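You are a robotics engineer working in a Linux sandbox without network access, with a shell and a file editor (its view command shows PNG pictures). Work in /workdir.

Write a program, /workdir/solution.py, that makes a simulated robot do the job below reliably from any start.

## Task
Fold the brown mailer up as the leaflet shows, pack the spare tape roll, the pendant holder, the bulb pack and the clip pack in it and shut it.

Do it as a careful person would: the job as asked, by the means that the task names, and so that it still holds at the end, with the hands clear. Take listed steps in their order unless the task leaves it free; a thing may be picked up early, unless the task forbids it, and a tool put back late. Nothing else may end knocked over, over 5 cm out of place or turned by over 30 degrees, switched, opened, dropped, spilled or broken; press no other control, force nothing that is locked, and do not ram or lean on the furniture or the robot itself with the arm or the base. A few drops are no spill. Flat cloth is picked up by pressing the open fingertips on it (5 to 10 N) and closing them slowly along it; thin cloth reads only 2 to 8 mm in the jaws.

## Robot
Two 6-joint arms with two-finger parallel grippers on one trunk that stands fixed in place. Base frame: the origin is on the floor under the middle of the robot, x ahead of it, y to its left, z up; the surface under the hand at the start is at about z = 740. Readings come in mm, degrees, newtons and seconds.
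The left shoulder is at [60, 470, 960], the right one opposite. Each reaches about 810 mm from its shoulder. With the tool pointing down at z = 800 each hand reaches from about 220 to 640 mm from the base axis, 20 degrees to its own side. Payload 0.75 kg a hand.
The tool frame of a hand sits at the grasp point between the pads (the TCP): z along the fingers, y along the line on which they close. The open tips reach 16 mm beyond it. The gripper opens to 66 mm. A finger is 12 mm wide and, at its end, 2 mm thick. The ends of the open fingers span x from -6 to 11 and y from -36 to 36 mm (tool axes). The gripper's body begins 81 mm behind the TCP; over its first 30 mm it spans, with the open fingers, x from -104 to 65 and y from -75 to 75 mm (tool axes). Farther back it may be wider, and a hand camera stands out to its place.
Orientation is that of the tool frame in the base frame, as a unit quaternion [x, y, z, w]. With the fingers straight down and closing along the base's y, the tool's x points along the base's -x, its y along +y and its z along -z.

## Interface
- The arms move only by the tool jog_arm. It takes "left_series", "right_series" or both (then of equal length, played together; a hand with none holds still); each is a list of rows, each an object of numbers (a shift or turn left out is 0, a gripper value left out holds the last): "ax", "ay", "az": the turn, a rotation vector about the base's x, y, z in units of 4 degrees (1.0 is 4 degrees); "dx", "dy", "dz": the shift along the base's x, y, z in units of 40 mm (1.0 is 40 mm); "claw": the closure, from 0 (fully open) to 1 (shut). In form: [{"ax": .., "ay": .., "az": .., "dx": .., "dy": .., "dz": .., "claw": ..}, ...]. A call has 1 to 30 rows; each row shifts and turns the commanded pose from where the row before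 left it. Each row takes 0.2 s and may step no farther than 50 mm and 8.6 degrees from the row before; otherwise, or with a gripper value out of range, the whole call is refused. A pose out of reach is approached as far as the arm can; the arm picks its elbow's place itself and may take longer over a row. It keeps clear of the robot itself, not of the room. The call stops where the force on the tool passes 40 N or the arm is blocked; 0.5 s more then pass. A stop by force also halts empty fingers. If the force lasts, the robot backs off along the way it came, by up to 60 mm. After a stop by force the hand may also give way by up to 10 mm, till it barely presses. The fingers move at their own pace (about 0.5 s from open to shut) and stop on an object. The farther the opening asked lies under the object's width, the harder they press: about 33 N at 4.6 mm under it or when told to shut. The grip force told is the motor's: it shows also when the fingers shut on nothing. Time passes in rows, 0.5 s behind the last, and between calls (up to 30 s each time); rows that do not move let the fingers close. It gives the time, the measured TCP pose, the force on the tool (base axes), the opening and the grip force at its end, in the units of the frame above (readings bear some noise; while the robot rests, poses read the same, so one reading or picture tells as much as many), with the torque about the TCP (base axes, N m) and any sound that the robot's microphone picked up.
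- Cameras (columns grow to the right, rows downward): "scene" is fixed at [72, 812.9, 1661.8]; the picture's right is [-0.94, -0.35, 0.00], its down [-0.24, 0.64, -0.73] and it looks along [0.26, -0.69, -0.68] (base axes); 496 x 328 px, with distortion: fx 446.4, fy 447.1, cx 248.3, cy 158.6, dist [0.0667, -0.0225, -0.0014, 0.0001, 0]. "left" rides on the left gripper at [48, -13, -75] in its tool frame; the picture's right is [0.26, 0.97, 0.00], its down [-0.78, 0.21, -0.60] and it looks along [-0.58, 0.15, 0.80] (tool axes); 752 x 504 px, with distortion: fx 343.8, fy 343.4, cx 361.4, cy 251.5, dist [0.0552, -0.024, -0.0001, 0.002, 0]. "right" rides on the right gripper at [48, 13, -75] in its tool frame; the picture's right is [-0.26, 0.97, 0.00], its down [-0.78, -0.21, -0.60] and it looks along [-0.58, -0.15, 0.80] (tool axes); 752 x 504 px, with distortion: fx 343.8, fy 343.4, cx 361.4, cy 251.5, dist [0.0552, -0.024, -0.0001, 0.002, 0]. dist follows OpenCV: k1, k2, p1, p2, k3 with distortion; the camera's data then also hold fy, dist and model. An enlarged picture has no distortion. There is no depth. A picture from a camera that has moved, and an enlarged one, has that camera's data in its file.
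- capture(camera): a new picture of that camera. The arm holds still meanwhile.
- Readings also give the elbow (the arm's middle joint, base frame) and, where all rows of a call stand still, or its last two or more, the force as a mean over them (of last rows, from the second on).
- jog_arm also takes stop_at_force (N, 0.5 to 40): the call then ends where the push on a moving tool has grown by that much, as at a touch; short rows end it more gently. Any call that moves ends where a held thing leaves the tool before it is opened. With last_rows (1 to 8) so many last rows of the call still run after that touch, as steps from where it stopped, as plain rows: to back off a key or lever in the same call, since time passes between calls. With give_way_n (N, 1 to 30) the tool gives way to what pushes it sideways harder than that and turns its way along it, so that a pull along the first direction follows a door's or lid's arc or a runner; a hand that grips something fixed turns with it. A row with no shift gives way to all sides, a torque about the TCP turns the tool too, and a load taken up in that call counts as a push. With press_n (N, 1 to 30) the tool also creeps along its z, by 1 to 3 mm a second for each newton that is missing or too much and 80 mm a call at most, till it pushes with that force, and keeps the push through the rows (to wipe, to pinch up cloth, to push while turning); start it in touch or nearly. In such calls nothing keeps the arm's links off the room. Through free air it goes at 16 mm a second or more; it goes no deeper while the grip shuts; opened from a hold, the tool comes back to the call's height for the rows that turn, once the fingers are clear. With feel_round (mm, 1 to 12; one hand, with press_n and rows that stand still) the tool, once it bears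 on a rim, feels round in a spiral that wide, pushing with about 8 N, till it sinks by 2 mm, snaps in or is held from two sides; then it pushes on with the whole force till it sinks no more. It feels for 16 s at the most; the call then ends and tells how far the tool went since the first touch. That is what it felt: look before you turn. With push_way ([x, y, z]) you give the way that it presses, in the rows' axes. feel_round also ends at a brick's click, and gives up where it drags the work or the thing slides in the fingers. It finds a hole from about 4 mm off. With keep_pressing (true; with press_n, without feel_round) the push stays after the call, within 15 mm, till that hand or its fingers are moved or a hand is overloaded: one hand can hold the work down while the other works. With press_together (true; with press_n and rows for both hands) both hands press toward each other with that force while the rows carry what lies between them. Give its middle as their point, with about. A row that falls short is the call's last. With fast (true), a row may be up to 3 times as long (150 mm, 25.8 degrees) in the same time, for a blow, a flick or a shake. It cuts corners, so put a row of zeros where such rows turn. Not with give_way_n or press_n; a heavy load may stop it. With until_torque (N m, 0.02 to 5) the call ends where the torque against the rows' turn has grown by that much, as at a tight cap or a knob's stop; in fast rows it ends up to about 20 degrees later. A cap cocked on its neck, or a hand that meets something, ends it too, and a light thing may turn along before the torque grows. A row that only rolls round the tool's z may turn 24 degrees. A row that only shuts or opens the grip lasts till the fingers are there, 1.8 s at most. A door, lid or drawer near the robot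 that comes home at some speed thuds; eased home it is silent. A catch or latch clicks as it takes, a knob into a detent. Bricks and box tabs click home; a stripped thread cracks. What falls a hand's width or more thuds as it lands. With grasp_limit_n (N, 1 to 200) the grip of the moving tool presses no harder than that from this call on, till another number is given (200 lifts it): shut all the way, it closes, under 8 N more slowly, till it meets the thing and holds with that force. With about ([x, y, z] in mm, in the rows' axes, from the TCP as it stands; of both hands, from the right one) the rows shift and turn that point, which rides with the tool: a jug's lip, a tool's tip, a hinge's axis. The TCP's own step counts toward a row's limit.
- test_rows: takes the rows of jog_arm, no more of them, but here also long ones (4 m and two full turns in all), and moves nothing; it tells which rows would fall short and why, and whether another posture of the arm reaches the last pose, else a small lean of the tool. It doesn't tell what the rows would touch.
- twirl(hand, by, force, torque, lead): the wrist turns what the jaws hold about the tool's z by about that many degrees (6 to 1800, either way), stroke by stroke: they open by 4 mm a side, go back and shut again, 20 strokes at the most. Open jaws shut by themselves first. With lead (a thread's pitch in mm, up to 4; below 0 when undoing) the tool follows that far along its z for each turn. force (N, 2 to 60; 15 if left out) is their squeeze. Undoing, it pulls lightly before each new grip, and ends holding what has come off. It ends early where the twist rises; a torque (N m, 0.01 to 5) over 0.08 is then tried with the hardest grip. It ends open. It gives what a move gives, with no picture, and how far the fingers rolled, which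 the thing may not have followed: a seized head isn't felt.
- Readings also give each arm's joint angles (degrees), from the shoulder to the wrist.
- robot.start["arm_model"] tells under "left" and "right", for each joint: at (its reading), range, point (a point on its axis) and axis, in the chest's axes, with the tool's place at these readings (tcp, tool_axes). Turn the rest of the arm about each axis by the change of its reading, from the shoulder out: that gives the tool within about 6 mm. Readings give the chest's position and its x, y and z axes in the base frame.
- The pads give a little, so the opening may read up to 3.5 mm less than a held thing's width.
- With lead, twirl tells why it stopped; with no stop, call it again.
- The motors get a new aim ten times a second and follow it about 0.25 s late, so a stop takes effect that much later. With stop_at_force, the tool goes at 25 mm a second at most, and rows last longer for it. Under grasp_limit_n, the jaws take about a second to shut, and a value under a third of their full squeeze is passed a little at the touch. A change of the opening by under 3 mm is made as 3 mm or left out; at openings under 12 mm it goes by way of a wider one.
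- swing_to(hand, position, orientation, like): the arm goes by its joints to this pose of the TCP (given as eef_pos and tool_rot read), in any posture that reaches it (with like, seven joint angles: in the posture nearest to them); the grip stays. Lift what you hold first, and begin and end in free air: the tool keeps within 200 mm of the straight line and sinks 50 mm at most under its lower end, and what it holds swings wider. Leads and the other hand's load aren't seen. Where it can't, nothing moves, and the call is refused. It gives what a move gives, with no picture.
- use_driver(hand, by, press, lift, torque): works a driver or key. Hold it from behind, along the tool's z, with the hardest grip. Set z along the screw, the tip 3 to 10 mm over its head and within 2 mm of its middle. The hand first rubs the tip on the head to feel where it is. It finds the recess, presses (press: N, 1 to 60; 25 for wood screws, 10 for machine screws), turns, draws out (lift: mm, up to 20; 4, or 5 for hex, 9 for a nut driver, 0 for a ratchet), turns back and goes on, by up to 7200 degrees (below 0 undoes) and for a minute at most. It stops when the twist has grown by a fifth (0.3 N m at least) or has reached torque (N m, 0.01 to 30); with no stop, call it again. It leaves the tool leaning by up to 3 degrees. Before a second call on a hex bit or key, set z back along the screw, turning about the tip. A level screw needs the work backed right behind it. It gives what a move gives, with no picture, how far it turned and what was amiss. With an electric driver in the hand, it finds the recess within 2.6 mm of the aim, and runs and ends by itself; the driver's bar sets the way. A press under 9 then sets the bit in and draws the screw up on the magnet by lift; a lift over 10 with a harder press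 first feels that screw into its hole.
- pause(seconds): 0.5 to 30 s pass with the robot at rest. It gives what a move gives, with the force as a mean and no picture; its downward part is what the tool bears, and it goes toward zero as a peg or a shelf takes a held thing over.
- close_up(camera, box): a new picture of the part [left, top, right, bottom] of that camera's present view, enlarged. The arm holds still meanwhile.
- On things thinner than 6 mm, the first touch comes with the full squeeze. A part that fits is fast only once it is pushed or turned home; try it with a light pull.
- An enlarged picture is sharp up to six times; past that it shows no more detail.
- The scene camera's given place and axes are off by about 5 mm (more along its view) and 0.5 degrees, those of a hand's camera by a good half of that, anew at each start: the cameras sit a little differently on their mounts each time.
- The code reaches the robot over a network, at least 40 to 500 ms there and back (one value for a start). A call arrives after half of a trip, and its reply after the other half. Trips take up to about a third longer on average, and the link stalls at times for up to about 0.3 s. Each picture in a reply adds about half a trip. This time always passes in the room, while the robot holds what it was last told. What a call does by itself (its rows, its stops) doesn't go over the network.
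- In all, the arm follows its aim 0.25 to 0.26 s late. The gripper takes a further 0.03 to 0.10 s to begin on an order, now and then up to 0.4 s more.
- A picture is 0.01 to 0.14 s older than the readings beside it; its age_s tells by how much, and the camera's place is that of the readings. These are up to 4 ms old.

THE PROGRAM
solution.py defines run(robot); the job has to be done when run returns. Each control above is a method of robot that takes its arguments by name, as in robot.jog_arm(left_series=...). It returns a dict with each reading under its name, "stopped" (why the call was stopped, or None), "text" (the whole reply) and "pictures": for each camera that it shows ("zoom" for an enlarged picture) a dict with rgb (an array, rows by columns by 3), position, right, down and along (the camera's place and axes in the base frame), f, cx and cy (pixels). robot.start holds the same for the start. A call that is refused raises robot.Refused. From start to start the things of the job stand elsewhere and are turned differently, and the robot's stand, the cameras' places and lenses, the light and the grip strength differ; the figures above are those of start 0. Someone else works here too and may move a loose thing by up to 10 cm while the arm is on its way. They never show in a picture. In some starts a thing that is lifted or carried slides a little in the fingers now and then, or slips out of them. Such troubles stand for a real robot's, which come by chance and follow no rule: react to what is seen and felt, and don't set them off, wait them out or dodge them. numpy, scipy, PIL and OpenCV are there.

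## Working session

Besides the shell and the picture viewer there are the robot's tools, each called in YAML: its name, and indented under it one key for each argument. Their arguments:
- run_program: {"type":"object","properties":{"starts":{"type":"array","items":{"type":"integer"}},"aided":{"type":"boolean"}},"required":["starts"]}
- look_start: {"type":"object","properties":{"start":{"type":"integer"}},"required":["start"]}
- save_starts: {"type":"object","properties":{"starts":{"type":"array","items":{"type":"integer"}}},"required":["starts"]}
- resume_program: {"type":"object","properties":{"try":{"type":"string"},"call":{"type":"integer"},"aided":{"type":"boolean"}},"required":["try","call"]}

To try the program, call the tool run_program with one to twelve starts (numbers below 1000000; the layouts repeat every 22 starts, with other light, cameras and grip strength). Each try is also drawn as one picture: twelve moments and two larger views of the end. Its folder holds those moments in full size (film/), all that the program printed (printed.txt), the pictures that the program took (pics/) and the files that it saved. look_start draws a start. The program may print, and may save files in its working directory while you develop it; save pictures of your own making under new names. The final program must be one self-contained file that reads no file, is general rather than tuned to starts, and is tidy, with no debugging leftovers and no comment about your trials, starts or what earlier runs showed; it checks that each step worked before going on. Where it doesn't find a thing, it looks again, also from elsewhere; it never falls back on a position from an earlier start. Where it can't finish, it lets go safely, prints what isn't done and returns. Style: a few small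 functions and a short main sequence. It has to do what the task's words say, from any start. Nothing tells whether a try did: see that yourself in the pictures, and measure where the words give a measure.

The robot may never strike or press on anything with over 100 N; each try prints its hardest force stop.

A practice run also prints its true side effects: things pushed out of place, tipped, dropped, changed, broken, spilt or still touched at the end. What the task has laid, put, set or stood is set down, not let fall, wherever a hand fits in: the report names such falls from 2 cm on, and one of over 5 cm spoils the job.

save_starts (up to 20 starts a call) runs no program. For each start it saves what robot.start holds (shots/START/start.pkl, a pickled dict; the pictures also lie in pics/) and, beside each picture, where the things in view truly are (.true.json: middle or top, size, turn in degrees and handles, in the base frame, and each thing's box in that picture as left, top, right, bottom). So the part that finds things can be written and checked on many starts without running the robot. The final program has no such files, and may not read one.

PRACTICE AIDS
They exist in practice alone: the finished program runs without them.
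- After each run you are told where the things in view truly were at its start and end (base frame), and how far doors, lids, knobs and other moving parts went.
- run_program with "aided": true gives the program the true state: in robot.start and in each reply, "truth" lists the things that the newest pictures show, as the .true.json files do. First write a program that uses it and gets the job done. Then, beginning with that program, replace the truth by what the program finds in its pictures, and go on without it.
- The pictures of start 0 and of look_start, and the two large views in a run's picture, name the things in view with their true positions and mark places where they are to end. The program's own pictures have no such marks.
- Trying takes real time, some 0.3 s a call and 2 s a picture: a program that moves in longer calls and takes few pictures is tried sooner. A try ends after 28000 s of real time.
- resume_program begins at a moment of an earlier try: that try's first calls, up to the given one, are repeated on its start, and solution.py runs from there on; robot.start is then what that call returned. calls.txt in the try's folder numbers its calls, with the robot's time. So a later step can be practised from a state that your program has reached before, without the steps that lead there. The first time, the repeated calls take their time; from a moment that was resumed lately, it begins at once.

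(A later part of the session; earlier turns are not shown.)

```bash
cd /workdir && ls && wc -l dev/*.py && cat dev/base.py dev/arm.py
```

```text
dev
pics
runs
shots
solution.py
start0
v
  213 dev/arm.py
  112 dev/base.py
  114 dev/cal.py
   84 dev/calib.py
   13 dev/cam.py
   21 dev/clear.py
   83 dev/devtools.py
   34 dev/errfit.py
   31 dev/exp1.py
   10 dev/exp10.py
   10 dev/exp11.py
   38 dev/exp12.py
   18 dev/exp13.py
    9 dev/exp14.py
    7 dev/exp15.py
    9 dev/exp16.py
    6 dev/exp17.py
   20 dev/exp18.py
   12 dev/exp19.py
   14 dev/exp2.py
    9 dev/exp20.py
   10 dev/exp21.py
   25 dev/exp22.py
   13 dev/exp23.py
   11 dev/exp24.py
    5 dev/exp25.py
   17 dev/exp26.py
   13 dev/exp27.py
   19 dev/exp28.py
   17 dev/exp29.py
   18 dev/exp3.py
   20 dev/exp4.py
   24 dev/exp5.py
   34 dev/exp6.py
   33 dev/exp7.py
    8 dev/exp8.py
   41 dev/exp9.py
   68 dev/fake.py
   26 dev/fric.py
   14 dev/geo0.py
    6 dev/lg.py
    7 dev/m.py
   25 dev/model.py
   12 dev/mont.py
    5 dev/off.py
   18 dev/q1.py
   11 dev/q2.py
   10 dev/q3.py
   21 dev/rect.py
  352 dev/steps.py
   28 dev/stiff.py
   39 dev/stiff2.py
   21 dev/tipfit.py
   16 dev/top.py
 1854 total
import re
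import numpy as np, cv2, json, pickle
from scipy.spatial.transform import Rotation as Rot
from scipy.optimize import least_squares
from scipy.ndimage import map_coordinates, gaussian_filter

X, Y, Z = np.eye(3)
TABLE = 740.0
TIP = np.array([2.9, 0, 16])                  # the middle of the fingertips in the tool frame
JOINTS = [0, 1, 3, 4, 5, 6]                   # the six joints that move, among the seven read
FRICTION = np.array([.18, 1.05, .5, .22, .3, .3])   # dead band of each joint, degrees
STIFFNESS = np.array([43, 265, 227, 10.4, 37, 10.4])  # of each joint, N m a radian


def unit(v):
    v = np.asarray(v, float)
    return v / np.linalg.norm(v)


def rotv(v):
    return Rot.from_rotvec(v).as_matrix()


def logr(R):
    return Rot.from_matrix(R).as_rotvec()


def rot(axis, deg):
    return rotv(unit(axis) * np.radians(deg))


def frame(z, x):
    z = unit(z)
    x = unit(np.asarray(x, float) - np.dot(x, z) * z)
    return np.column_stack([x, np.cross(z, x), z])


def aim(az, tilt, roll=0):
    """Tool pointing down, leaning by tilt towards azimuth az; at roll 0 its camera is underneath."""
    return rot(Z, az) @ rot(Y, -tilt) @ np.diag([-1., 1, -1]) @ rot(Z, roll)


class Chain:
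    """Kinematics of one arm; err holds joint offsets, a base shift and two link stretches."""

    def __init__(self, model, chest, err=np.zeros(11)):
        self.at = np.array(model['at'])[JOINTS] - err[:6]
        self.range = np.array(model['range'])[JOINTS]
        pts = np.vstack([np.array(model['point'])[JOINTS], model['tcp']]) + chest + err[6:9]
        pts[2:] += err[9] * unit(pts[2] - pts[1])
        pts[4:] += err[10] * unit(pts[4] - pts[2])
        self.points, self.tcp = pts[:6], pts[6]
        self.axes = np.array([unit(model['axis'][i]) for i in JOINTS])
        u, _, v = np.linalg.svd(np.array(model['tool_axes']).T)
        self.R = u @ v

    def fk(self, q):
        R, t, pts, axes = np.eye(3), np.zeros(3), [], []
        for p, a, Ri in zip(self.points, self.axes, rotv(self.axes * np.radians(q - self.at)[:, None])):
            pts.append(R @ p + t)
            axes.append(R @ a)
            t = t + R @ (p - Ri @ p)
            R = R @ Ri
        return R @ self.tcp + t, R @ self.R, np.array(pts), np.array(axes)

    def jac(self, q):
        p, R, pts, axes = self.fk(q)
        return p, R, np.vstack([np.cross(axes, p - pts).T, axes.T])

    def ik(self, p, R, q, steps=40):
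        W = np.r_[1, 1, 1, 200, 200, 200]
        for _ in range(steps):
            p0, R0, J = self.jac(q)
            e = np.r_[p - p0, logr(R @ R0.T)] * W
            if np.linalg.norm(e) < 0.03:
                break
            J = J * W[:, None]
            d = np.linalg.solve(J.T @ J + 25 * np.eye(6), J.T @ e)
            d *= min(1, 0.35 / np.abs(d).max())
            q = np.clip(q + np.degrees(d), self.range[:, 0] + 2, self.range[:, 1] - 2)
        return q, np.linalg.norm(e)

    def posture(self, p, R, flip=False):
        """Joint values for a pose, worked out afresh: elbow up, wrist bent down (or, with flip, over)."""
        pts, q = self.points, self.at.copy()
        wrist = p - R[:, 2] * np.linalg.norm(self.tcp - pts[4]) - pts[1]
        old = pts[4] - pts[1]
        q[0] += np.degrees(np.arctan2(wrist[1], wrist[0]) - np.arctan2(old[1], old[0])) * self.axes[0][2]
        a, b = np.linalg.norm(pts[2] - pts[1]), np.linalg.norm(pts[4] - pts[2])
        angles = []
        for w in (wrist, old):
            c = np.clip(np.linalg.norm(w), 60, a + b - 1)
            angles.append((np.arctan2(w[2], np.hypot(*w[:2])) + np.arccos((a * a + c * c - b * b) / (2 * a * c)),
                           np.arccos((a * a + b * b - c * c) / (2 * a * b))))
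        q[1:3] -= np.degrees(np.subtract(*angles))
        q[3:] = 0
        _, R0, _, axes = self.fk(q)
        B = frame(axes[3], np.cross(axes[4], axes[3]))
        w = Rot.from_matrix(B.T @ R @ R0.T @ B).as_euler('ZYZ', degrees=True)
        if flip:
            w = np.array([w[0] + 180, -w[1], w[2] + 180])
        q[3:] = (w * [1, 1, np.sign(axes[3] @ axes[5])] + 180) % 360 - 180
        return q

    def sag(self, q):
        """How far the weight of the arm pulls each joint off its command, degrees."""
        p, R, pts, axes = self.fk(q)
        masses = [(0.8, (pts[1] + pts[2]) / 2), (0.55, (pts[2] + pts[3]) / 2), (0.4, (pts[3] + pts[4]) / 2),
                  (0.1, pts[4]), (0.7, p - R[:, 2] * 115)]
        moment = [sum(m * 9.81e-3 * (c - pts[j]) for m, c in masses[max(j - 1, 0):]) for j in range(6)]
        load = np.sum(np.cross(moment, -Z) * axes, 1)
        return np.array([0, .18, .12, .6, .4, 0]) * load


class Failed(Exception):
    """A step that could not be done."""


class Arm:
    """One arm, moved in true (calibrated) coordinates; poses are those of the fingertips' middle."""

    def __init__(self, name, start):
        self.name, self.side = name, 1 if name == 'left' else -1
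        self.model, self.chest = start['arm_model'][name], np.array(start['chest position'])
        self.nominal = self.true = Chain(self.model, self.chest)
        self.mount = np.zeros(6)
        self.width = 66.0
        self.push, self.pusher = np.zeros(3), np.zeros(3)
        self.read(start)
        self.cmd, self.goal, self.lean = np.r_[self.q, 66], self.q.copy(), np.zeros(6)

    def read(self, reply):
        get = lambda key: np.array(reply[f'{self.name}_{key}'], float)
        self.read_p, self.read_R = get('eef_pos'), Rot.from_quat(get('tool_rot')).as_matrix()
        q = get('joint angles')[JOINTS]
        p, R, J = self.nominal.jac(q)
        J = J[:3] * np.radians(1)
        self.q = q + np.linalg.solve(J.T @ J + 9 * np.eye(6), J.T @ (self.read_p - p))
        self.opening, self.force = float(get('opening')), get('force')

    def halt(self):
        self.goal, self.cmd, self.push = self.q.copy(), np.r_[self.q - self.true.sag(self.q), self.width], np.zeros(3)

    def pose(self, q=None):
        p, R = self.true.fk(self.q if q is None else q)[:2]
        return p + R @ TIP, R

    def solve(self, p, R, q=None):
        q, miss = self.true.ik(p - R @ TIP, R, self.goal if q is None else q)
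        if miss > 1.5:
            raise Failed(f'the {self.name} hand cannot reach {np.round(p)} {np.round(q)}')
        return q

    def line(self, poses, speed, turn):
        """Joints, force and opening for rows of 0.2 s along straight lines through poses (p, R[, force[, opening]])."""
        (p0, R0), rest, q = self.pose(self.goal), np.r_[self.push, self.width], self.goal
        out = [np.r_[q, rest]]
        for p, R, *more in poses:
            w, new = logr(R @ R0.T), np.r_[(*more, rest[len(np.r_[(*more, [])]):])]
            n = max(1, int(np.ceil(max(np.linalg.norm(p - p0) / speed, np.degrees(np.linalg.norm(w)) / turn) * 5)))
            for t in np.arange(1, n + 1) / n:
                q = self.solve(p0 + (p - p0) * t, rotv(w * t) @ R0, q)
                out.append(np.r_[q, rest + (new - rest) * t])
            p0, R0, rest = p, R, new
        return np.array(out)

    def commands(self, path, relax):
        """Commands that lead each joint by its friction, sag and load, and at last rest in the dead band."""
        out = []
        for point in path:
            q, self.push, self.width = point[:6], point[6:9], point[9]
            step, self.goal = q - self.goal, q
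            self.lean = np.where(np.abs(step) > 0.02, np.sign(step), self.lean)
            out.append(np.r_[q + FRICTION * self.lean - self.true.sag(q) + self.strain(q), self.width])
        if relax:
            out += [out[-1], out[-1] - np.r_[FRICTION * self.lean, 0]]
            self.lean = np.zeros(6)
        return out

    def strain(self, q):
        """How far the commands must lead for the fingertips to exert the force self.push."""
        p, R, J = self.true.jac(q)
        return np.degrees(J.T @ np.r_[self.push, np.cross(R @ (TIP + self.pusher), self.push)] / 1000 / STIFFNESS)

    def row(self, cmd):
        (p0, R0), (p1, R1) = self.nominal.fk(self.cmd[:6])[:2], self.nominal.fk(cmd[:6])[:2]
        values = np.r_[(p1 - p0) / 40, np.degrees(logr(R1 @ R0.T)) / 4, np.clip(1 - cmd[6] / 66, 0, 1)]
        self.cmd = cmd
        return dict(zip(('dx', 'dy', 'dz', 'ax', 'ay', 'az', 'claw'), map(float, values)))

    def step_size(self, a, b):
        (p0, R0), (p1, R1) = self.nominal.fk(a[:6])[:2], self.nominal.fk(b[:6])[:2]
        return max(np.linalg.norm(p1 - p0) / 48, np.degrees(np.linalg.norm(logr(R1 @ R0.T))) / 8.3)


class Rig:
    """Both arms and the cameras."""
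    clicks = 0

    def __init__(self, robot):
        self.robot = robot
        self.left, self.right = Arm('left', robot.start), Arm('right', robot.start)
        self.arms = (self.left, self.right)
        self.scene = np.zeros(6)

    def call(self, tool, **args):
        reply = getattr(self.robot, tool)(**args)
        self.clicks += str(reply.get('heard')).count('click')
        if 'left_eef_pos' in reply:
            for arm in self.arms:
                arm.read(reply)
        return reply

    def swing(self, arm, p, R, flip=False):
        """A joint move through free air."""
        q = arm.solve(p, R, arm.nominal.posture(p - R @ TIP, R, flip))
        self.command(arm, q + FRICTION * np.sign(q - arm.q) - arm.true.sag(q))
        arm.goal, arm.lean, arm.push = q, np.zeros(6), np.zeros(3)

    def command(self, arm, joints):
        """Sets the arm's command outright."""
        p, R = arm.nominal.fk(joints)[:2]
        try:
            reply = self.call('swing_to', hand=arm.name, position=p.tolist(), like=np.insert(joints, 2, 0).tolist(),
                              orientation=Rot.from_matrix(R).as_quat().tolist())
        except self.robot.Refused as why:
            raise Failed(f'no way for the {arm.name} arm to {np.round(p)}: {why}')
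        arm.cmd = np.r_[joints, arm.cmd[6]]
        if reply['stopped']:
            arm.halt()
            raise Failed(f'the {arm.name} arm was stopped: {reply["stopped"]}')

    def play(self, cmds, **options):
        """Sends joint commands, one list an arm, as rows. Card slipping from between the fingers is no reason to stop."""
        todo = [{arm: c[min(k, len(c) - 1)] for arm, c in cmds.items()} for k in range(max(map(len, cmds.values())))]
        while todo:
            rows, done = {arm: [] for arm in cmds}, []
            for k, aims in enumerate(todo):
                parts = int(max(arm.step_size(arm.cmd, c) for arm, c in aims.items()) * 1.05) + 1
                if len(done) + parts > 30:
                    break
                done += [k + 1] * parts
                for arm, c in aims.items():
                    rows[arm] += [arm.row(q) for q in np.linspace(arm.cmd, c, parts + 1)[1:]]
            reply = self.call('jog_arm', **{arm.name + '_series': r for arm, r in rows.items()}, **options)
            why = reply['stopped'] or ('out of reach' if 'out of reach' in reply['text'] else '')
            if 'left the tool' in why:
                done = done[:int(re.search(r'row (\d+)', why)[1])]
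                for arm, c in todo[done[-1] - 1].items():
                    self.command(arm, c[:6])
            elif why:
                for arm in cmds:
                    arm.halt()
                raise Failed(f'a move was stopped: {why}')
            todo = todo[done[-1]:]

    def move(self, paths, speed=120, turn=35, relax=True, **options):
        """Moves the fingertips along lists of poses, {arm: [(p, R), ...]}, the arms keeping in step."""
        lines = {arm: arm.line(poses, speed, turn) for arm, poses in paths.items()}
        n = max(len(q) for q in lines.values())
        for arm, q in lines.items():
            at = np.linspace(0, len(q) - 1, n)[1:]
            lines[arm] = np.column_stack([np.interp(at, np.arange(len(q)), c) for c in q.T])
        return self.play({arm: arm.commands(q, relax) for arm, q in lines.items()}, **options)

    def settle(self, *arms, tol=1.0, tries=4):
        """Works off what friction has left of a move through free air."""
        lead = {(arm, way): 0.8 * FRICTION for arm in arms for way in (1, -1)}
        for _ in range(tries):
            cmds, ways = {}, {}
            for arm in arms:
                (p, R), (pg, Rg) = arm.pose(), arm.pose(arm.goal)
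                if np.linalg.norm(p - pg) > 11:
                    raise Failed(f'the {arm.name} hand is held up')
                if np.linalg.norm(p - pg) > tol or np.linalg.norm(logr(R @ Rg.T)) > 0.012:
                    ways[arm] = np.sign(arm.goal - arm.q) * (np.abs(arm.goal - arm.q) > 0.05)
                    rest = arm.goal - arm.true.sag(arm.goal)
                    push = rest + ways[arm] * np.where(ways[arm] > 0, lead[arm, 1], lead[arm, -1])
                    cmds[arm] = [np.r_[c, arm.width] for c in (push, push, rest)]
            if not cmds:
                break
            self.play(cmds)
            for (arm, way), value in lead.items():
                value += 0.8 * way * (arm.goal - arm.q) * (ways.get(arm, 0) == way)
                np.minimum(value, 1.6 * FRICTION + .6, out=value)

    def grip(self, arms, opening, limit=200):
        for arm in arms:
            arm.width = opening
        self.play({arm: [np.r_[arm.cmd[:6], opening]] for arm in arms}, grasp_limit_n=limit)

    def picture(self, camera, box=None):
        """A picture with its camera put where it truly is."""
        reply = self.call('capture', camera=camera) if box is None else self.call('close_up', camera=camera, box=box)
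        pic = dict(reply['pictures'][camera if box is None else 'zoom'])
        return self.place(pic, camera)

    def place(self, pic, camera):
        axes = np.column_stack([pic['right'], pic['down'], pic['along']])
        if camera == 'scene':
            pic['p'], pic['R'] = pic['position'] + self.scene[:3], rotv(self.scene[3:] / 300) @ axes
        else:
            arm = getattr(self, camera)
            pic['q'], pic['on_tool'] = arm.q.copy(), (arm.read_R.T @ (pic['position'] - arm.read_p), arm.read_R.T @ axes)
            pic['p'], pic['R'] = hand_camera(arm.true, arm.mount, pic)
        pic['camera'] = camera
        return pic


def hand_camera(chain, mount, pic):
    p, R = chain.fk(pic['q'])[:2]
    return p + R @ (pic['on_tool'][0] + mount[:3]), R @ rotv(mount[3:] / 300) @ pic['on_tool'][1]


def project(pic, P, pose=None):
    p, R = pose or (pic['p'], pic['R'])
    c = (np.asarray(P, float) - p) @ R
    z = np.maximum(c[..., 2], 1e-3)
    x, y = np.clip(c[..., 0] / z, -1.6, 1.6), np.clip(c[..., 1] / z, -1.6, 1.6)
    k = pic.get('dist')
    if k is not None:
        r2 = x * x + y * y
        g = 1 + k[0] * r2 + k[1] * r2 * r2
        x, y = x * g + 2 * k[2] * x * y + k[3] * (r2 + 2 * x * x), y * g + k[2] * (r2 + 2 * y * y) + 2 * k[3] * x * y
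    return np.stack([pic['f'] * x + pic['cx'], pic.get('fy', pic['f']) * y + pic['cy']], -1)
```

```bash
cd /workdir && cat dev/model.py dev/cal.py
```

```text
TABLE=740.0
def mirror(pts): return [(u,-v) for u,v in pts[::-1]]
def both(pts): return pts+mirror(pts)
def blank_panels():
    """name -> (parent, hinge point, outward direction, outline) in the flat blank's frame"""
    notch=[(-114.5+10.5*np.sin(a),10.5*np.cos(a)) for a in np.linspace(0,np.pi/2,4)[:-1]]
    corner=[(254+22*np.sin(a),56+22*np.cos(a)) for a in np.linspace(0,np.pi/2,5)]
    P={'base':(None,(0,0),(1,0),both([(-56.5,93.4),(56.5,93.4)])),
       'front':('base',(-56.5,0),(-1,0),both(notch[::-1]+[(-114.5,91),(-56.5,91)])+[(-104,0)]),
       'back':('base',(56.5,0),(1,0),both([(56.5,91),(114.5,91)])),
       'lid':('back',(114.5,0),(1,0),both([(114.5,83.3),(225.5,83.3)])),
       'tuck':('lid',(224.2,0),(1,0),both([(224.2,78)]+corner))}
    ear=[(59.7,90),(59.7,138.5),(63.5,142.3),(97.3,142.3),(111,117.5),(112.7,90)]
    wing=[(117.5,82.1),(119,90),(122.5,98),(128,105.5),(135,113),(148,123),(163,132),(201.5,132),(218.5,82.1)]
    for s,n in ((1,'L'),(-1,'R')):
        side=(lambda p:p) if s>0 else mirror
        P['outer'+n]=('base',(0,93.4*s),(0,s),side([(-56.5,93.4),(-58,101),(-58,152.7),(58,152.7),(58,101),(56.5,93.4)]))
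        P['top'+n]=('outer'+n,(0,151.4*s),(0,s),side([(-54,151.4),(-54,158.4),(54,158.4),(54,151.4)]))
        tab=[(17.5,215.4),(19.5,218.4),(37.5,218.4),(39.5,215.4)]
        P['inner'+n]=('top'+n,(0,158.4*s),(0,s),side([(-54,158.4),(-51,215.4)]+[(-u,v) for u,v in tab[::-1]]+tab+[(51,215.4),(54,158.4)]))
        P['bear'+n]=('back',(0,90*s),(0,s),side(ear))
        P['fear'+n]=('front',(0,90*s),(0,s),side([(-u,v) for u,v in ear[::-1]]))
        P['wing'+n]=('lid',(0,82.1*s),(0,s),side(wing))
    return P
PANELS=blank_panels()


def flat_outline(step=3):
    """Points on the rim of the flat blank and its slots, with their outward normals."""
    polys = [np.array(p[3], np.float32) for p in PANELS.values()]
    slots = [np.float32([(a * 18, b * 85), (a * 41.5, b * 85), (a * 41.5, b * 89.5), (a * 18, b * 89.5)])
             for a in (1, -1) for b in (1, -1)]
    out = []
    for k, poly in enumerate(polys + slots):
        solid = k < len(polys)
        sign = np.sign(cv2.contourArea(poly, True)) * (1 if solid else -1)
        for a, b in zip(poly, np.roll(poly, -1, 0)):
            length = np.linalg.norm(b - a)
            if length < 4:
                continue
            normal = sign * np.array([b[1] - a[1], a[0] - b[0]]) / length
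            n = int(length / step)
            for p in a + (b - a) * ((np.arange(n) + .5) / n)[:, None]:
                if not solid or all(cv2.pointPolygonTest(q, tuple(map(float, p + normal)), False) < 0 for q in polys):
                    out.append(np.r_[p, normal])
    return np.array(out)


OUTLINE = flat_outline()


def on_table(pose, uv, z=TABLE + 3):
    c, s = np.cos(np.radians(pose[2])), np.sin(np.radians(pose[2]))
    return np.c_[pose[0] + c * uv[:, 0] - s * uv[:, 1], pose[1] + s * uv[:, 0] + c * uv[:, 1], np.full(len(uv), z)]


def card_mask(rgb):
    r, g, b = rgb.astype(np.float32).transpose(2, 0, 1)
    return ((r - b) / (r + b + 20) > 0.12) & (r > 45) & (r > g)


def shifted(pic, x):
    return pic['p'] + x[:3], rotv(x[3:] / 300) @ pic['R']


def match_outline(pic, pose, radii):
    """Moves the camera till the flat blank's outline lies on the picture's edges; gives the matches."""
    rgb = pic['rgb']
    dark = cv2.morphologyEx((rgb.max(2) < 48).astype(np.uint8), cv2.MORPH_OPEN, np.ones((9, 9)))
    dark = cv2.dilate(dark, np.ones((5, 5))).astype(np.float32)
    red, card = gaussian_filter(rgb[..., 0].astype(np.float32), 0.7), gaussian_filter(card_mask(rgb) * 1.0, 0.7)
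    uv, out = OUTLINE[:, :2], OUTLINE[:, 2:]
    W, Wn, Wt = (on_table(pose, uv + d) for d in (0, out * 0.5, out[:, ::-1] * [.5, -.5]))
    x = np.zeros(6)
    for radius in radii:
        cam = shifted(pic, x)
        q = project(pic, W, cam)
        n = (project(pic, Wt, cam) - q)[:, ::-1] * [1, -1]
        n *= (np.sign(((project(pic, Wn, cam) - q) * n).sum(1)) / (np.linalg.norm(n, axis=1) + 1e-9))[:, None]
        ok = (q > 3).all(1) & (q < np.array(rgb.shape[1::-1]) - 4).all(1)
        ok &= (W - cam[0]) @ cam[1][:, 2] > 0.55 * np.linalg.norm(W - cam[0], axis=1)
        s = np.arange(-radius - 1, radius + 1.01, 0.5)
        S = q[:, None] + s[None, :, None] * n[:, None]
        sample = lambda im: map_coordinates(im, [S[..., 1], S[..., 0]], order=1, mode='nearest')
        profile, s = sample(card if radius > 5 else red), s[2:-2]
        drop = np.where(sample(dark)[:, 2:-2] > 0, 0, profile[:, :-4] - profile[:, 4:])
        i, k = np.arange(len(q)), np.clip(np.argmax(drop * (1 - 0.3 * np.abs(s) / radius), 1), 1, len(s) - 2)
        a, b, c = drop[i, k - 1], drop[i, k], drop[i, k + 1]
        seen = q + (s[k] + 0.25 * np.clip((a - c) / np.minimum(a - 2 * b + c, -1e-6), -1, 1))[:, None] * n
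        ok &= b > (0.4 if radius > 5 else 15)
        if ok.sum() < 40:
            return None
        miss = lambda y: ((project(pic, W[ok], shifted(pic, y)) - seen[ok]) * n[ok]).sum(1)
        x = least_squares(lambda y: np.r_[miss(y), y * 0.02], x, loss='cauchy', f_scale=max(0.7, radius / 6)).x
    good = np.abs(miss(x)) < 1.2
    if good.mean() < 0.8 or good.sum() < 100:
        return None
    J = np.column_stack([(miss(x + d * 0.1) - miss(x))[good] / 0.1 for d in np.eye(6)])
    return dict(x=x, cam=shifted(pic, x), cov=np.linalg.inv(J.T @ J / 0.8 + 1e-4 * np.eye(6)))


def fit_arm(arm, views):
    """Joint offsets, link lengths and camera mount that explain where the hand's camera was found."""
    spread = np.r_[1.5, 1.5, 1.5, 3, 2, 3, 6, 6, 3, 2, 2, 3, 3, 3, 1.6, 1.6, 1.6]
    weights = [np.linalg.inv(np.linalg.cholesky(m['cov'] + np.diag([.25] * 3 + [.4] * 3))) for _, m in views]

    def miss(x):
        chain, out = Chain(arm.model, arm.chest, x[:11]), [x / spread]
        for (pic, match), w in zip(views, weights):
            p, R = hand_camera(chain, x[11:], pic)
            out.append(w @ np.r_[match['cam'][0] - p, logr(match['cam'][1] @ R.T) * 300])
        return np.concatenate(out)

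    fit = least_squares(miss, np.zeros(17), loss='soft_l1', f_scale=2)
    arm.true, arm.mount = Chain(arm.model, arm.chest, fit.x[:11]), fit.x[11:]
    return np.sqrt(np.mean(fit.fun[17:] ** 2)), fit.x


def calibrate(rig, arm, pose):
    """Looks at the flat blank from several postures to learn where this hand truly is."""
    views, s = [], arm.side
    for az, tilt, roll, u, v, back in ((-40, 0, 0, 0, 40, 190), (-90, 35, -70, 0, 60, 170), (-95, 40, -150, 0, 50, 150),
                                       (-20, 35, -120, 20, 30, 170), (-10, 20, 0, -30, 60, 130), (-50, 30, 80, 20, 20, 170),
                                       (-10, 45, 130, 10, 60, 150), (-110, 25, 100, 0, 50, 150), (-90, 20, 0, 0, 90, 120)):
        R = aim(az * s, tilt, roll * s)
        sight = R @ unit([-0.25, 0, 1])
        p = on_table(pose, np.array([[u, v * s]]))[0] + sight / sight[2] * back
        try:
            rig.swing(arm, p, R)
        except Failed as why:
            print(why)
            continue
        pic = rig.picture(arm.name)
        match = match_outline(pic, pose, (50, 40, 30, 20, 12, 8, 5, 3, 3) if len(views) < 3 else (20, 12, 8, 5, 3, 3))
        if match:
            views.append((pic, match))
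            rms, x = fit_arm(arm, views)
    print(arm.name, len(views), round(rms, 2), np.round(x, 1))
    return views
```

```bash
cd /workdir && cat dev/steps.py
```

```text
class Mailer:
    """Where the mailer lies and how far its creases are bent; v, az and roll are given as for the left arm."""

    def __init__(self, pose):
        self.pose, self.angles = np.array(pose, float), dict.fromkeys(PANELS, 0.0)

    def at(self, u, v, z):
        return on_table(self.pose, np.array([[u, v]], float), TABLE + z)[0]

    def frames(self, **bent):
        """For each panel, the turn and shift that take its flat (u, v, height over the card's middle) into the room."""
        out = {'base': (rot(Z, self.pose[2]), self.at(0, 0, 1.5))}
        for name, (parent, hinge, way, _) in PANELS.items():
            if parent:
                (R, t), a = out[parent], np.r_[hinge, 0]
                turn = rot(np.cross(np.r_[way, 0], Z), bent.get(name, self.angles[name]))
                out[name] = R @ turn, t + R @ (a - turn @ a)
        return out

    def on(self, panel, u, v, h, **bent):
        R, t = self.frames(**bent)[panel]
        return R @ [u, v, h] + t

    def local(self, p):
        return rot(Z, -self.pose[2]) @ (p - self.at(0, 0, 0))

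    def hand(self, arm, u, v, z, az, tilt, roll=0):
        return self.at(u, v * arm.side, z), aim(az * arm.side + self.pose[2], tilt, roll * arm.side)


def moment(length, angle):
    """About how hard a crease of that length resists at that angle, N mm."""
    return 0.017 * length * min(angle, 0.425 * angle + 7.5)


def finger(p, R, opening, way):
    """The hand's pose that puts at p the fingertip that lies towards way."""
    return p - R[:, 1] * np.sign(R[:, 1] @ way) * opening / 2, R


def touching(p, R):
    """The pose in which the lowest corner of the fingertips is at p's height."""
    return p + Z * (5.4 * abs(R[2, 0]) + 1.5 * abs(R[2, 1])), R


def lift(rig, *arms, to=130):
    """Takes the hands straight up."""
    poses = {arm: arm.pose(arm.goal) for arm in arms}
    rig.move({arm: [(p + Z, R, 0 * Z), (np.r_[p[:2], TABLE + to], R)] for arm, (p, R) in poses.items()})


def park(rig, *arms):
    for arm in arms:
        rig.swing(arm, np.array([330, 430. * arm.side, 1000]), aim(0, 0))


def watch(rig, arm):
    """A picture of the work place from this hand's side."""
    R = aim(-72 * arm.side, 18)
    rig.grip([arm], 66)
    rig.swing(arm, np.array([320, 160. * arm.side, 990]), R)
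    return rig.picture(arm.name)


def press(rig, poses, force):
    """Sets fingertips down from just above, {arm: (p, R)}, and presses with them."""
    rig.move({arm: [(p + 7 * Z, R)] for arm, (p, R) in poses.items()})
    rig.settle(*poses, tol=0.7)
    rig.move({arm: [(p - Z, R), (p - Z, R), (p - 2 * Z, R, -force * Z)] for arm, (p, R) in poses.items()}, speed=40, relax=False)


def drag(rig, box, goal):
    """Slides the mailer to a pose with a fingertip on either side."""
    spot = lambda m, arm: touching(*m.hand(arm, -20, 128, 3, -90, 32, -90))
    rig.grip(rig.arms, 0)
    for arm in rig.arms:
        p, R = spot(box, arm)
        rig.swing(arm, p + 90 * Z, R)
    press(rig, {arm: spot(box, arm) for arm in rig.arms}, 4)
    way = [Mailer(box.pose + (goal - box.pose) * t) for t in np.linspace(0, 1, 7)[1:]]
    rig.move({arm: [(spot(m, arm)[0] - 2 * Z, spot(m, arm)[1]) for m in way] for arm in rig.arms}, speed=50, relax=False)
    box.pose = np.array(goal, float)
    lift(rig, *rig.arms, to=90)


def centre(rig, box, x):
    """Brings the mailer square in front of the robot."""
    for _ in range(4):
        if abs(box.pose[0] - x) < 7 and abs(box.pose[1]) < 15 and abs(box.pose[2]) < 4:
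            return
        drag(rig, box, np.array([x, 0, 0]))
        sync(rig, box)


def pin(rig, box, arm, u, v, az, tilt, roll, force=14, opening=56):
    """Holds the base down with both fingertips."""
    p, R = touching(*box.hand(arm, u, v, 3, az, tilt, roll))
    rig.grip([arm], opening)
    rig.swing(arm, p + 110 * Z + box.at(0, 50 * arm.side, 0) - box.at(0, 0, 0), R)
    rig.move({arm: [(p + 70 * Z, R)]})
    press(rig, {arm: (p, R)}, force)


def unpin(rig, box, arm, up=70):
    p, R = arm.pose(arm.goal)
    out = box.at(-10, 170 * arm.side, up + 30) - box.at(0, 0, 0)
    rig.move({arm: [(p + Z, R, 0 * Z), (p + up * Z, R), (p + out, R)]})


def pinch_up(rig, box, arm, u, v, az, turn):
    """Lifts a side flap: one fingertip holds the card down, the other bears on the cut edge, and the hand turns."""
    way = rot(Z, box.pose[2]) @ Y * arm.side
    leaning = lambda angle: rot(np.cross(way, Z), angle) @ box.hand(arm, 0, 0, 0, az, 0)[1]
    p, R = finger(box.at(u, (v + 5.5 - 66) * arm.side, 3), leaning(-2.5), 66, -way)
    holder = -Y * np.sign(R[:, 1] @ way)
    rig.grip([arm], 66)
    rig.swing(arm, p + 100 * Z, R)
    arm.pusher = holder * 25
    press(rig, {arm: (p, R)}, 12)
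    rig.grip([arm], 52, 7)
    (p, R), arm.pusher = arm.pose(), holder * 30
    pivot = np.r_[(p + R @ holder * arm.opening / 2)[:2], TABLE + 1]
    pose = lambda angle: finger(pivot, leaning(angle), 60, -way)
    rig.move({arm: [pose(a) for a in np.r_[np.linspace(-2.5, -1, 6), np.linspace(0, turn, 8)]]}, relax=False)
    rep(rig, box, arm)
    p, R = pose(turn)
    arm.pusher, arm.width = np.zeros(3), 66
    rig.move({arm: [(p + 6 * Z, R, 0 * Z), (p - 12 * R[:, 2] + 20 * Z, leaning(turn * .8)), (p + 80 * Z, leaning(0))]},
             grasp_limit_n=200)


def scoop_wall(rig, box, arm, wall, r=37):
    """Slides a finger in under a lifted ear, raises the wall with it and grips the ear."""
    s, w = arm.side, 1 if wall == 'back' else -1

    def pose(v, angle, h, opening=30, pull=0):
        R = box.hand(arm, 0, 0, 0, -90, 58 - angle / 8, w * angle - 90)[1]
        inward = box.frames(**{wall: angle})[wall][0][:, 2]
        force = inward * moment(190, angle) / r + rot(Z, box.pose[2]) @ Y * s * pull
        return *finger(box.on(wall, w * (56.5 + r), v * s, h, **{wall: angle}), R, opening, -inward), force, opening

    rig.grip([arm], 30)
    p, R, *_ = pose(151, 0, 2)
    rig.swing(arm, p + 70 * Z, R, flip=(w > 0) == (s > 0))
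    for height in (3, 0):
        rig.move({arm: [(p + height * Z, R)]})
        rig.settle(arm, tol=.7)
    rig.move({arm: [pose(130, 0, 2), pose(100, 0, 3), pose(80, 3, 1)] + [pose(80, a, 0) for a in np.linspace(8, 65, 7)]},
             speed=40, relax=False)
    rep(rig, box, arm)
    rig.move({arm: [pose(84, 65, -1.5, 13), pose(100, 65, -1.5, 13, 1), pose(100, 65, -1.5, 0)]}, relax=False)
    rep(rig, box, arm)
    return pose(100, 65, 0)[1]


def turn_wall(rig, box, arm, other, wall, R, top=146, r=37):
    """Turns a wall far past upright by its gripped ear, so that it springs back to stand."""
    s, w = arm.side, 1 if wall == 'back' else -1
    ear = wall[0] + 'ear' + 'RL'[s > 0]
    back = box.frames(**{wall: 65})[wall][0].T @ -R[:, 2]
    first = np.degrees(np.arctan2(back[2], abs(back[1])))
    hold = box.frames(**{wall: 65, ear: first})[ear][0].T @ R

    def pose(angle, load=1):
        bent = np.interp(angle, [65, 100, 146], [first, -4, -32])
        turn, shift = box.frames(**{wall: angle, ear: bent})[ear]
        return turn @ [w * (56.5 + r), 98 * s, 0] + shift, turn @ hold, -Z * np.interp(angle, [100, 140], [2, 5 * load])

    rig.move({arm: [pose(72)]}, relax=False)
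    unpin(rig, box, other, 20)
    pin(rig, box, other, 0, 178, -90, 30, 0)
    rig.move({arm: [pose(a) for a in np.linspace(80, top, 10)]}, speed=60, relax=False)
    rep(rig, box, arm)
    rig.move({arm: [pose(a, .3) for a in np.linspace(top - 6, 82, 8)]}, speed=60, relax=False)
    p, R, _ = pose(82)
    rig.move({arm: [(p, R, 0 * Z, 40), (p, R), (p - 60 * R[:, 2], R), (p - 60 * R[:, 2] + 50 * Z, R)]})
    box.angles[wall], box.angles[ear] = 75, -8


def crease_wall(rig, box, arm, other, wall):
    """Presses a raised wall over till it nearly lies on the base, so that it springs back to upright."""
    w, first = 1 if wall == 'back' else -1, box.angles[wall]

    def pose(angle, load=1, gap=4):
        turn, shift = box.frames(**{wall: angle})[wall]
        R = box.hand(arm, 0, 0, 0, *((-130, np.interp(angle, [105, 160], [52, 18]), 30) if w > 0 else (0, 12, 180)))[1]
        force = np.interp(angle, [first, 140, 150, 162], [0, 5, 8, 16]) * load
        box.angles[wall] = angle  # dev
        return turn @ [w * (56.5 + 45), 60 * arm.side, -gap] + shift, R, turn[:, 2] * force

    rig.grip([arm], 0)
    p, R, _ = pose(first, 0, 22)
    away = box.at(100 * w, 175 * arm.side, 70), R
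    rig.swing(arm, away[0] + 50 * Z, R)
    rig.move({arm: [away, (p, R)]})
    for a in np.r_[np.linspace(first, 145, 7), 150, 156, 162, 166]:
        rig.move({arm: [pose(a)]}, speed=60, relax=False)
    rep(rig, box, arm)
    rig.call('pause', seconds=15)
    rep(rig, box, arm)
    for a in np.linspace(160, 95, 7):
        rig.move({arm: [pose(a, .3)]}, speed=60, relax=False)
    rig.move({arm: [pose(90, 0, 30), away]})
    box.angles.update({wall: 94, wall[0] + 'earL': -45, wall[0] + 'earR': -45})
    unpin(rig, box, other, 30)


def fold_wall(rig, box, arm, other, wall):
    pinch_up(rig, box, arm, 80 if wall == 'back' else -80, 142.3, 0, 25)
    sync(rig, box)
    pin(rig, box, other, *((-5, 20, -85, 35, 0) if wall == 'back' else (0, 35, 0, 10, 180)))
    turn_wall(rig, box, arm, other, wall, scoop_wall(rig, box, arm, wall))
    sync(rig, box, arm)
    crease_wall(rig, box, arm, other, wall)


def fold_ear(rig, box, arm, wall, top=145):
    """Pushes an ear round till it nearly meets its wall, so that it springs back to square."""
    s, w = arm.side, 1 if wall == 'back' else -1
    ear = wall[0] + 'ear' + 'RL'[s > 0]

    def pose(angle, reach=40, load=1, gap=6):
        turn, shift = box.frames(**{ear: angle})[ear]
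        R = box.hand(arm, 0, 0, 0, np.interp(angle, [60, 145], [-90, -66]) if w > 0 else np.interp(angle, [0, 50], [-102, -84]), 50, -90)[1]
        box.angles[ear] = angle  # dev
        return turn @ [w * 73, (90 + reach) * s, -gap] + shift, R, turn[:, 2] * moment(53, max(angle, 0)) / 40 * load

    rig.grip([arm], 0)
    p, R, _ = pose(0, 32, gap=55)
    rig.swing(arm, p + box.at(0, 45 * s, 50) - box.at(0, 0, 0), R)
    rig.move({arm: [(p, R), pose(0, 32, gap=35)]})
    for a in np.linspace(0, top, 12):
        rig.move({arm: [pose(a)]}, speed=70, relax=False)
    rep(rig, box, arm)
    rig.move({arm: [pose(a, load=k) for a, k in ((125, .6), (100, .3), (75, 0), (50, 0))] + [pose(35, 75, 0)]})
    box.angles[ear] = 77
    lift(rig, arm, to=60)


def stand_wall(rig, box, arm, wall):
    """Sets a wall upright by pressing its folded ear down on the base."""
    w = 1 if wall == 'back' else -1
    pose = lambda u, v, z: box.hand(arm, w * u, v, z, -66 if w > 0 else -84, 52, -90)
    rig.grip([arm], 0)
    rig.swing(arm, *pose(30, 130, 95))
    rig.move({arm: [pose(30, 80, 72)]})
    rig.move({arm: [pose(30, 80, 57), (*pose(22, 80, 47), -4 * Z), pose(22, 80, 47), pose(22, 80, 47)]}, speed=20, relax=False)
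    rep(rig, box, arm)
    rig.move({arm: [(*pose(22, 80, 70), 0 * Z), pose(22, 130, 95)]})
    rep(rig, box, arm)


def side_pose(box, arm, outer, total, reach, gap, tilt, opening, lower=False):
    """The pose in which the inner (or lower) fingertip is on the back of the inner wall, the side being bent so."""
    n, out = 'RL'[arm.side > 0], rot(Z, box.pose[2]) @ Y * arm.side
    bent = {'outer' + n: outer, 'top' + n: total / 2, 'inner' + n: total / 2}
    turn, shift = box.frames(**bent)['inner' + n]
    R = rot(out * arm.side, -np.interp(tilt, [20, 52], [24, 0])) @ box.hand(arm, 0, 0, 0, -90, tilt, -90)[1]
    p = turn @ [-4, (158.4 + reach) * arm.side, -gap] + shift
    if opening is None:
        opening = (96 - abs(box.local(p)[1])) / np.cos(np.radians(tilt))
    box.angles.update(bent)  # dev
    return *finger(p, R, opening, out if lower else -out), turn[:, 2] * np.interp(outer + total, [20, 120, 200, 240], [0, 1.2, 1.8, 0]), opening


def scoop_side(rig, box, arm, low=0):
    """Slides a finger in under the lifted inner wall and bends the side up, so that it stays off the table."""
    pose = lambda outer, total, reach=38, gap=1.5: side_pose(box, arm, outer, total, reach, gap, 56 - outer / 3, 36, True)
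    rig.grip([arm], 36)
    p, R, *_ = pose(0, 0, 66, low - .5)
    rig.swing(arm, p + 70 * Z, R)
    for height in (3, 0):
        rig.move({arm: [(p + height * Z, R)]})
        rig.settle(arm, tol=.7)
    rig.move({arm: [pose(0, 0, 52, low - .5), pose(0, 0, 40, -2.5), pose(4, 12)] + [pose(a, 12 + a * .6) for a in np.linspace(12, 65, 6)]}, speed=50, relax=False)
    rep(rig, box, arm)
    rig.move({arm: [pose(45, 35), pose(25, 25), pose(15, 20, 50, 8), pose(15, 20, 85, 8)]})
    rep(rig, box, arm, 1)


def roll_side(rig, box, arm):
    """Stands the outer wall up, rolls the inner wall over the ears and squeezes the two till the tabs click."""
    pose = lambda outer, total, tilt, opening=None, gap=1.5, reach=35: side_pose(box, arm, outer, total, reach, gap, tilt, opening)
    rig.move({arm: [pose(20, 18, 52, 10, 20, 72), pose(20, 18, 52, 10, 16), pose(32, 28, 52, 10, 4), pose(50, 40, 50, 30),
                    pose(70, 52, 48, 50), pose(86, 62, 45, 56)]}, speed=60, relax=False)
    rep(rig, box, arm, 1)
    rig.move({arm: [pose(90, total, tilt) for total, tilt in ((75, 36), (90, 28), (105, 20), (120, 14), (135, 9))]}, speed=40, relax=False)
    rep(rig, box, arm)
    p, R, *_ = pose(90, 160, 0, reach=43)
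    rig.move({arm: [pose(90, 148, 4, reach=38), (p, R, -3 * Z, 26), (p, R), (p, R)]}, speed=40, relax=False)


def latch_side(rig, box, arm):
    """Squeezes the double wall and strokes it downwards till both tabs have clicked into their slots."""
    pose = lambda reach: side_pose(box, arm, 90, 180, reach, 1.5, 0, 9)[:2]
    heard = rig.clicks
    for squeeze in (13, 16, 19):
        rig.move({arm: [(*pose(33), 0 * Z, 20)]}, speed=40)
        rig.grip([arm], 0, squeeze)
        rig.call('pause', seconds=2)
        tab(rig, box, arm, 'squeezed')
        rig.move({arm: [(*pose(35), -16 * Z), (*pose(48), -16 * Z)]}, speed=4, relax=False)
        tab(rig, box, arm, 'stroked')
        rig.move({arm: [(*pose(48), 0 * Z)] * 2}, relax=False)
        rig.grip([arm], 20)
        tab(rig, box, arm, 'open')
        if rig.clicks > heard:
            break
    rig.grip([arm], 30, 200)
    lift(rig, arm, to=80)
    if rig.clicks == heard:
        raise Failed('the tabs did not click')


def press_side(rig, box, arm):
    """Presses the top of a double wall down."""
    rig.grip([arm], 0)
    press(rig, {arm: touching(box.at(-4, 89 * arm.side, 62), side_pose(box, arm, 90, 180, 0, 0, 0, 9)[1])}, 20)
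    rig.call('pause', seconds=3)
    tab(rig, box, arm, 'pressed')
    lift(rig, arm, to=100)
    tab(rig, box, arm, 'free')


def hold_side(rig, box, arm):
    """Grips a finished side wall."""
    p, R, *_ = side_pose(box, arm, 90, 180, 25, 1.5, 0, 9)
    rig.grip([arm], 36)
    rig.swing(arm, p + 70 * Z, R)
    rig.move({arm: [(p, R)]})
    rig.grip([arm], 0, 20)


ITEMS = {'tape roll': (49, 49, 17), 'pendant holder': (38, 38, 32), 'bulb pack': (56, 30, 30), 'clip pack': (50, 36, 22)}


def shift_item(rig, arm, name, pose, goal):
    """Carries an item just above the table to a place."""
    at = lambda q, z: (np.r_[q[:2], TABLE + z], aim(q[2], 0))
    rig.grip([arm], 66, 200)
    rig.swing(arm, *at(pose, 90))
    rig.move({arm: [at(pose, 45)]})
    rig.settle(arm)
    rig.move({arm: [at(pose, 7)]}, speed=80)
    rig.grip([arm], 0, 8)
    print(name, arm.opening)
    rig.move({arm: [at(pose, 17), at(goal, 17)]})
    rig.move({arm: [at(goal, 6)]}, speed=40)
    rig.grip([arm], 66, 200)
    lift(rig, arm, to=90)
```

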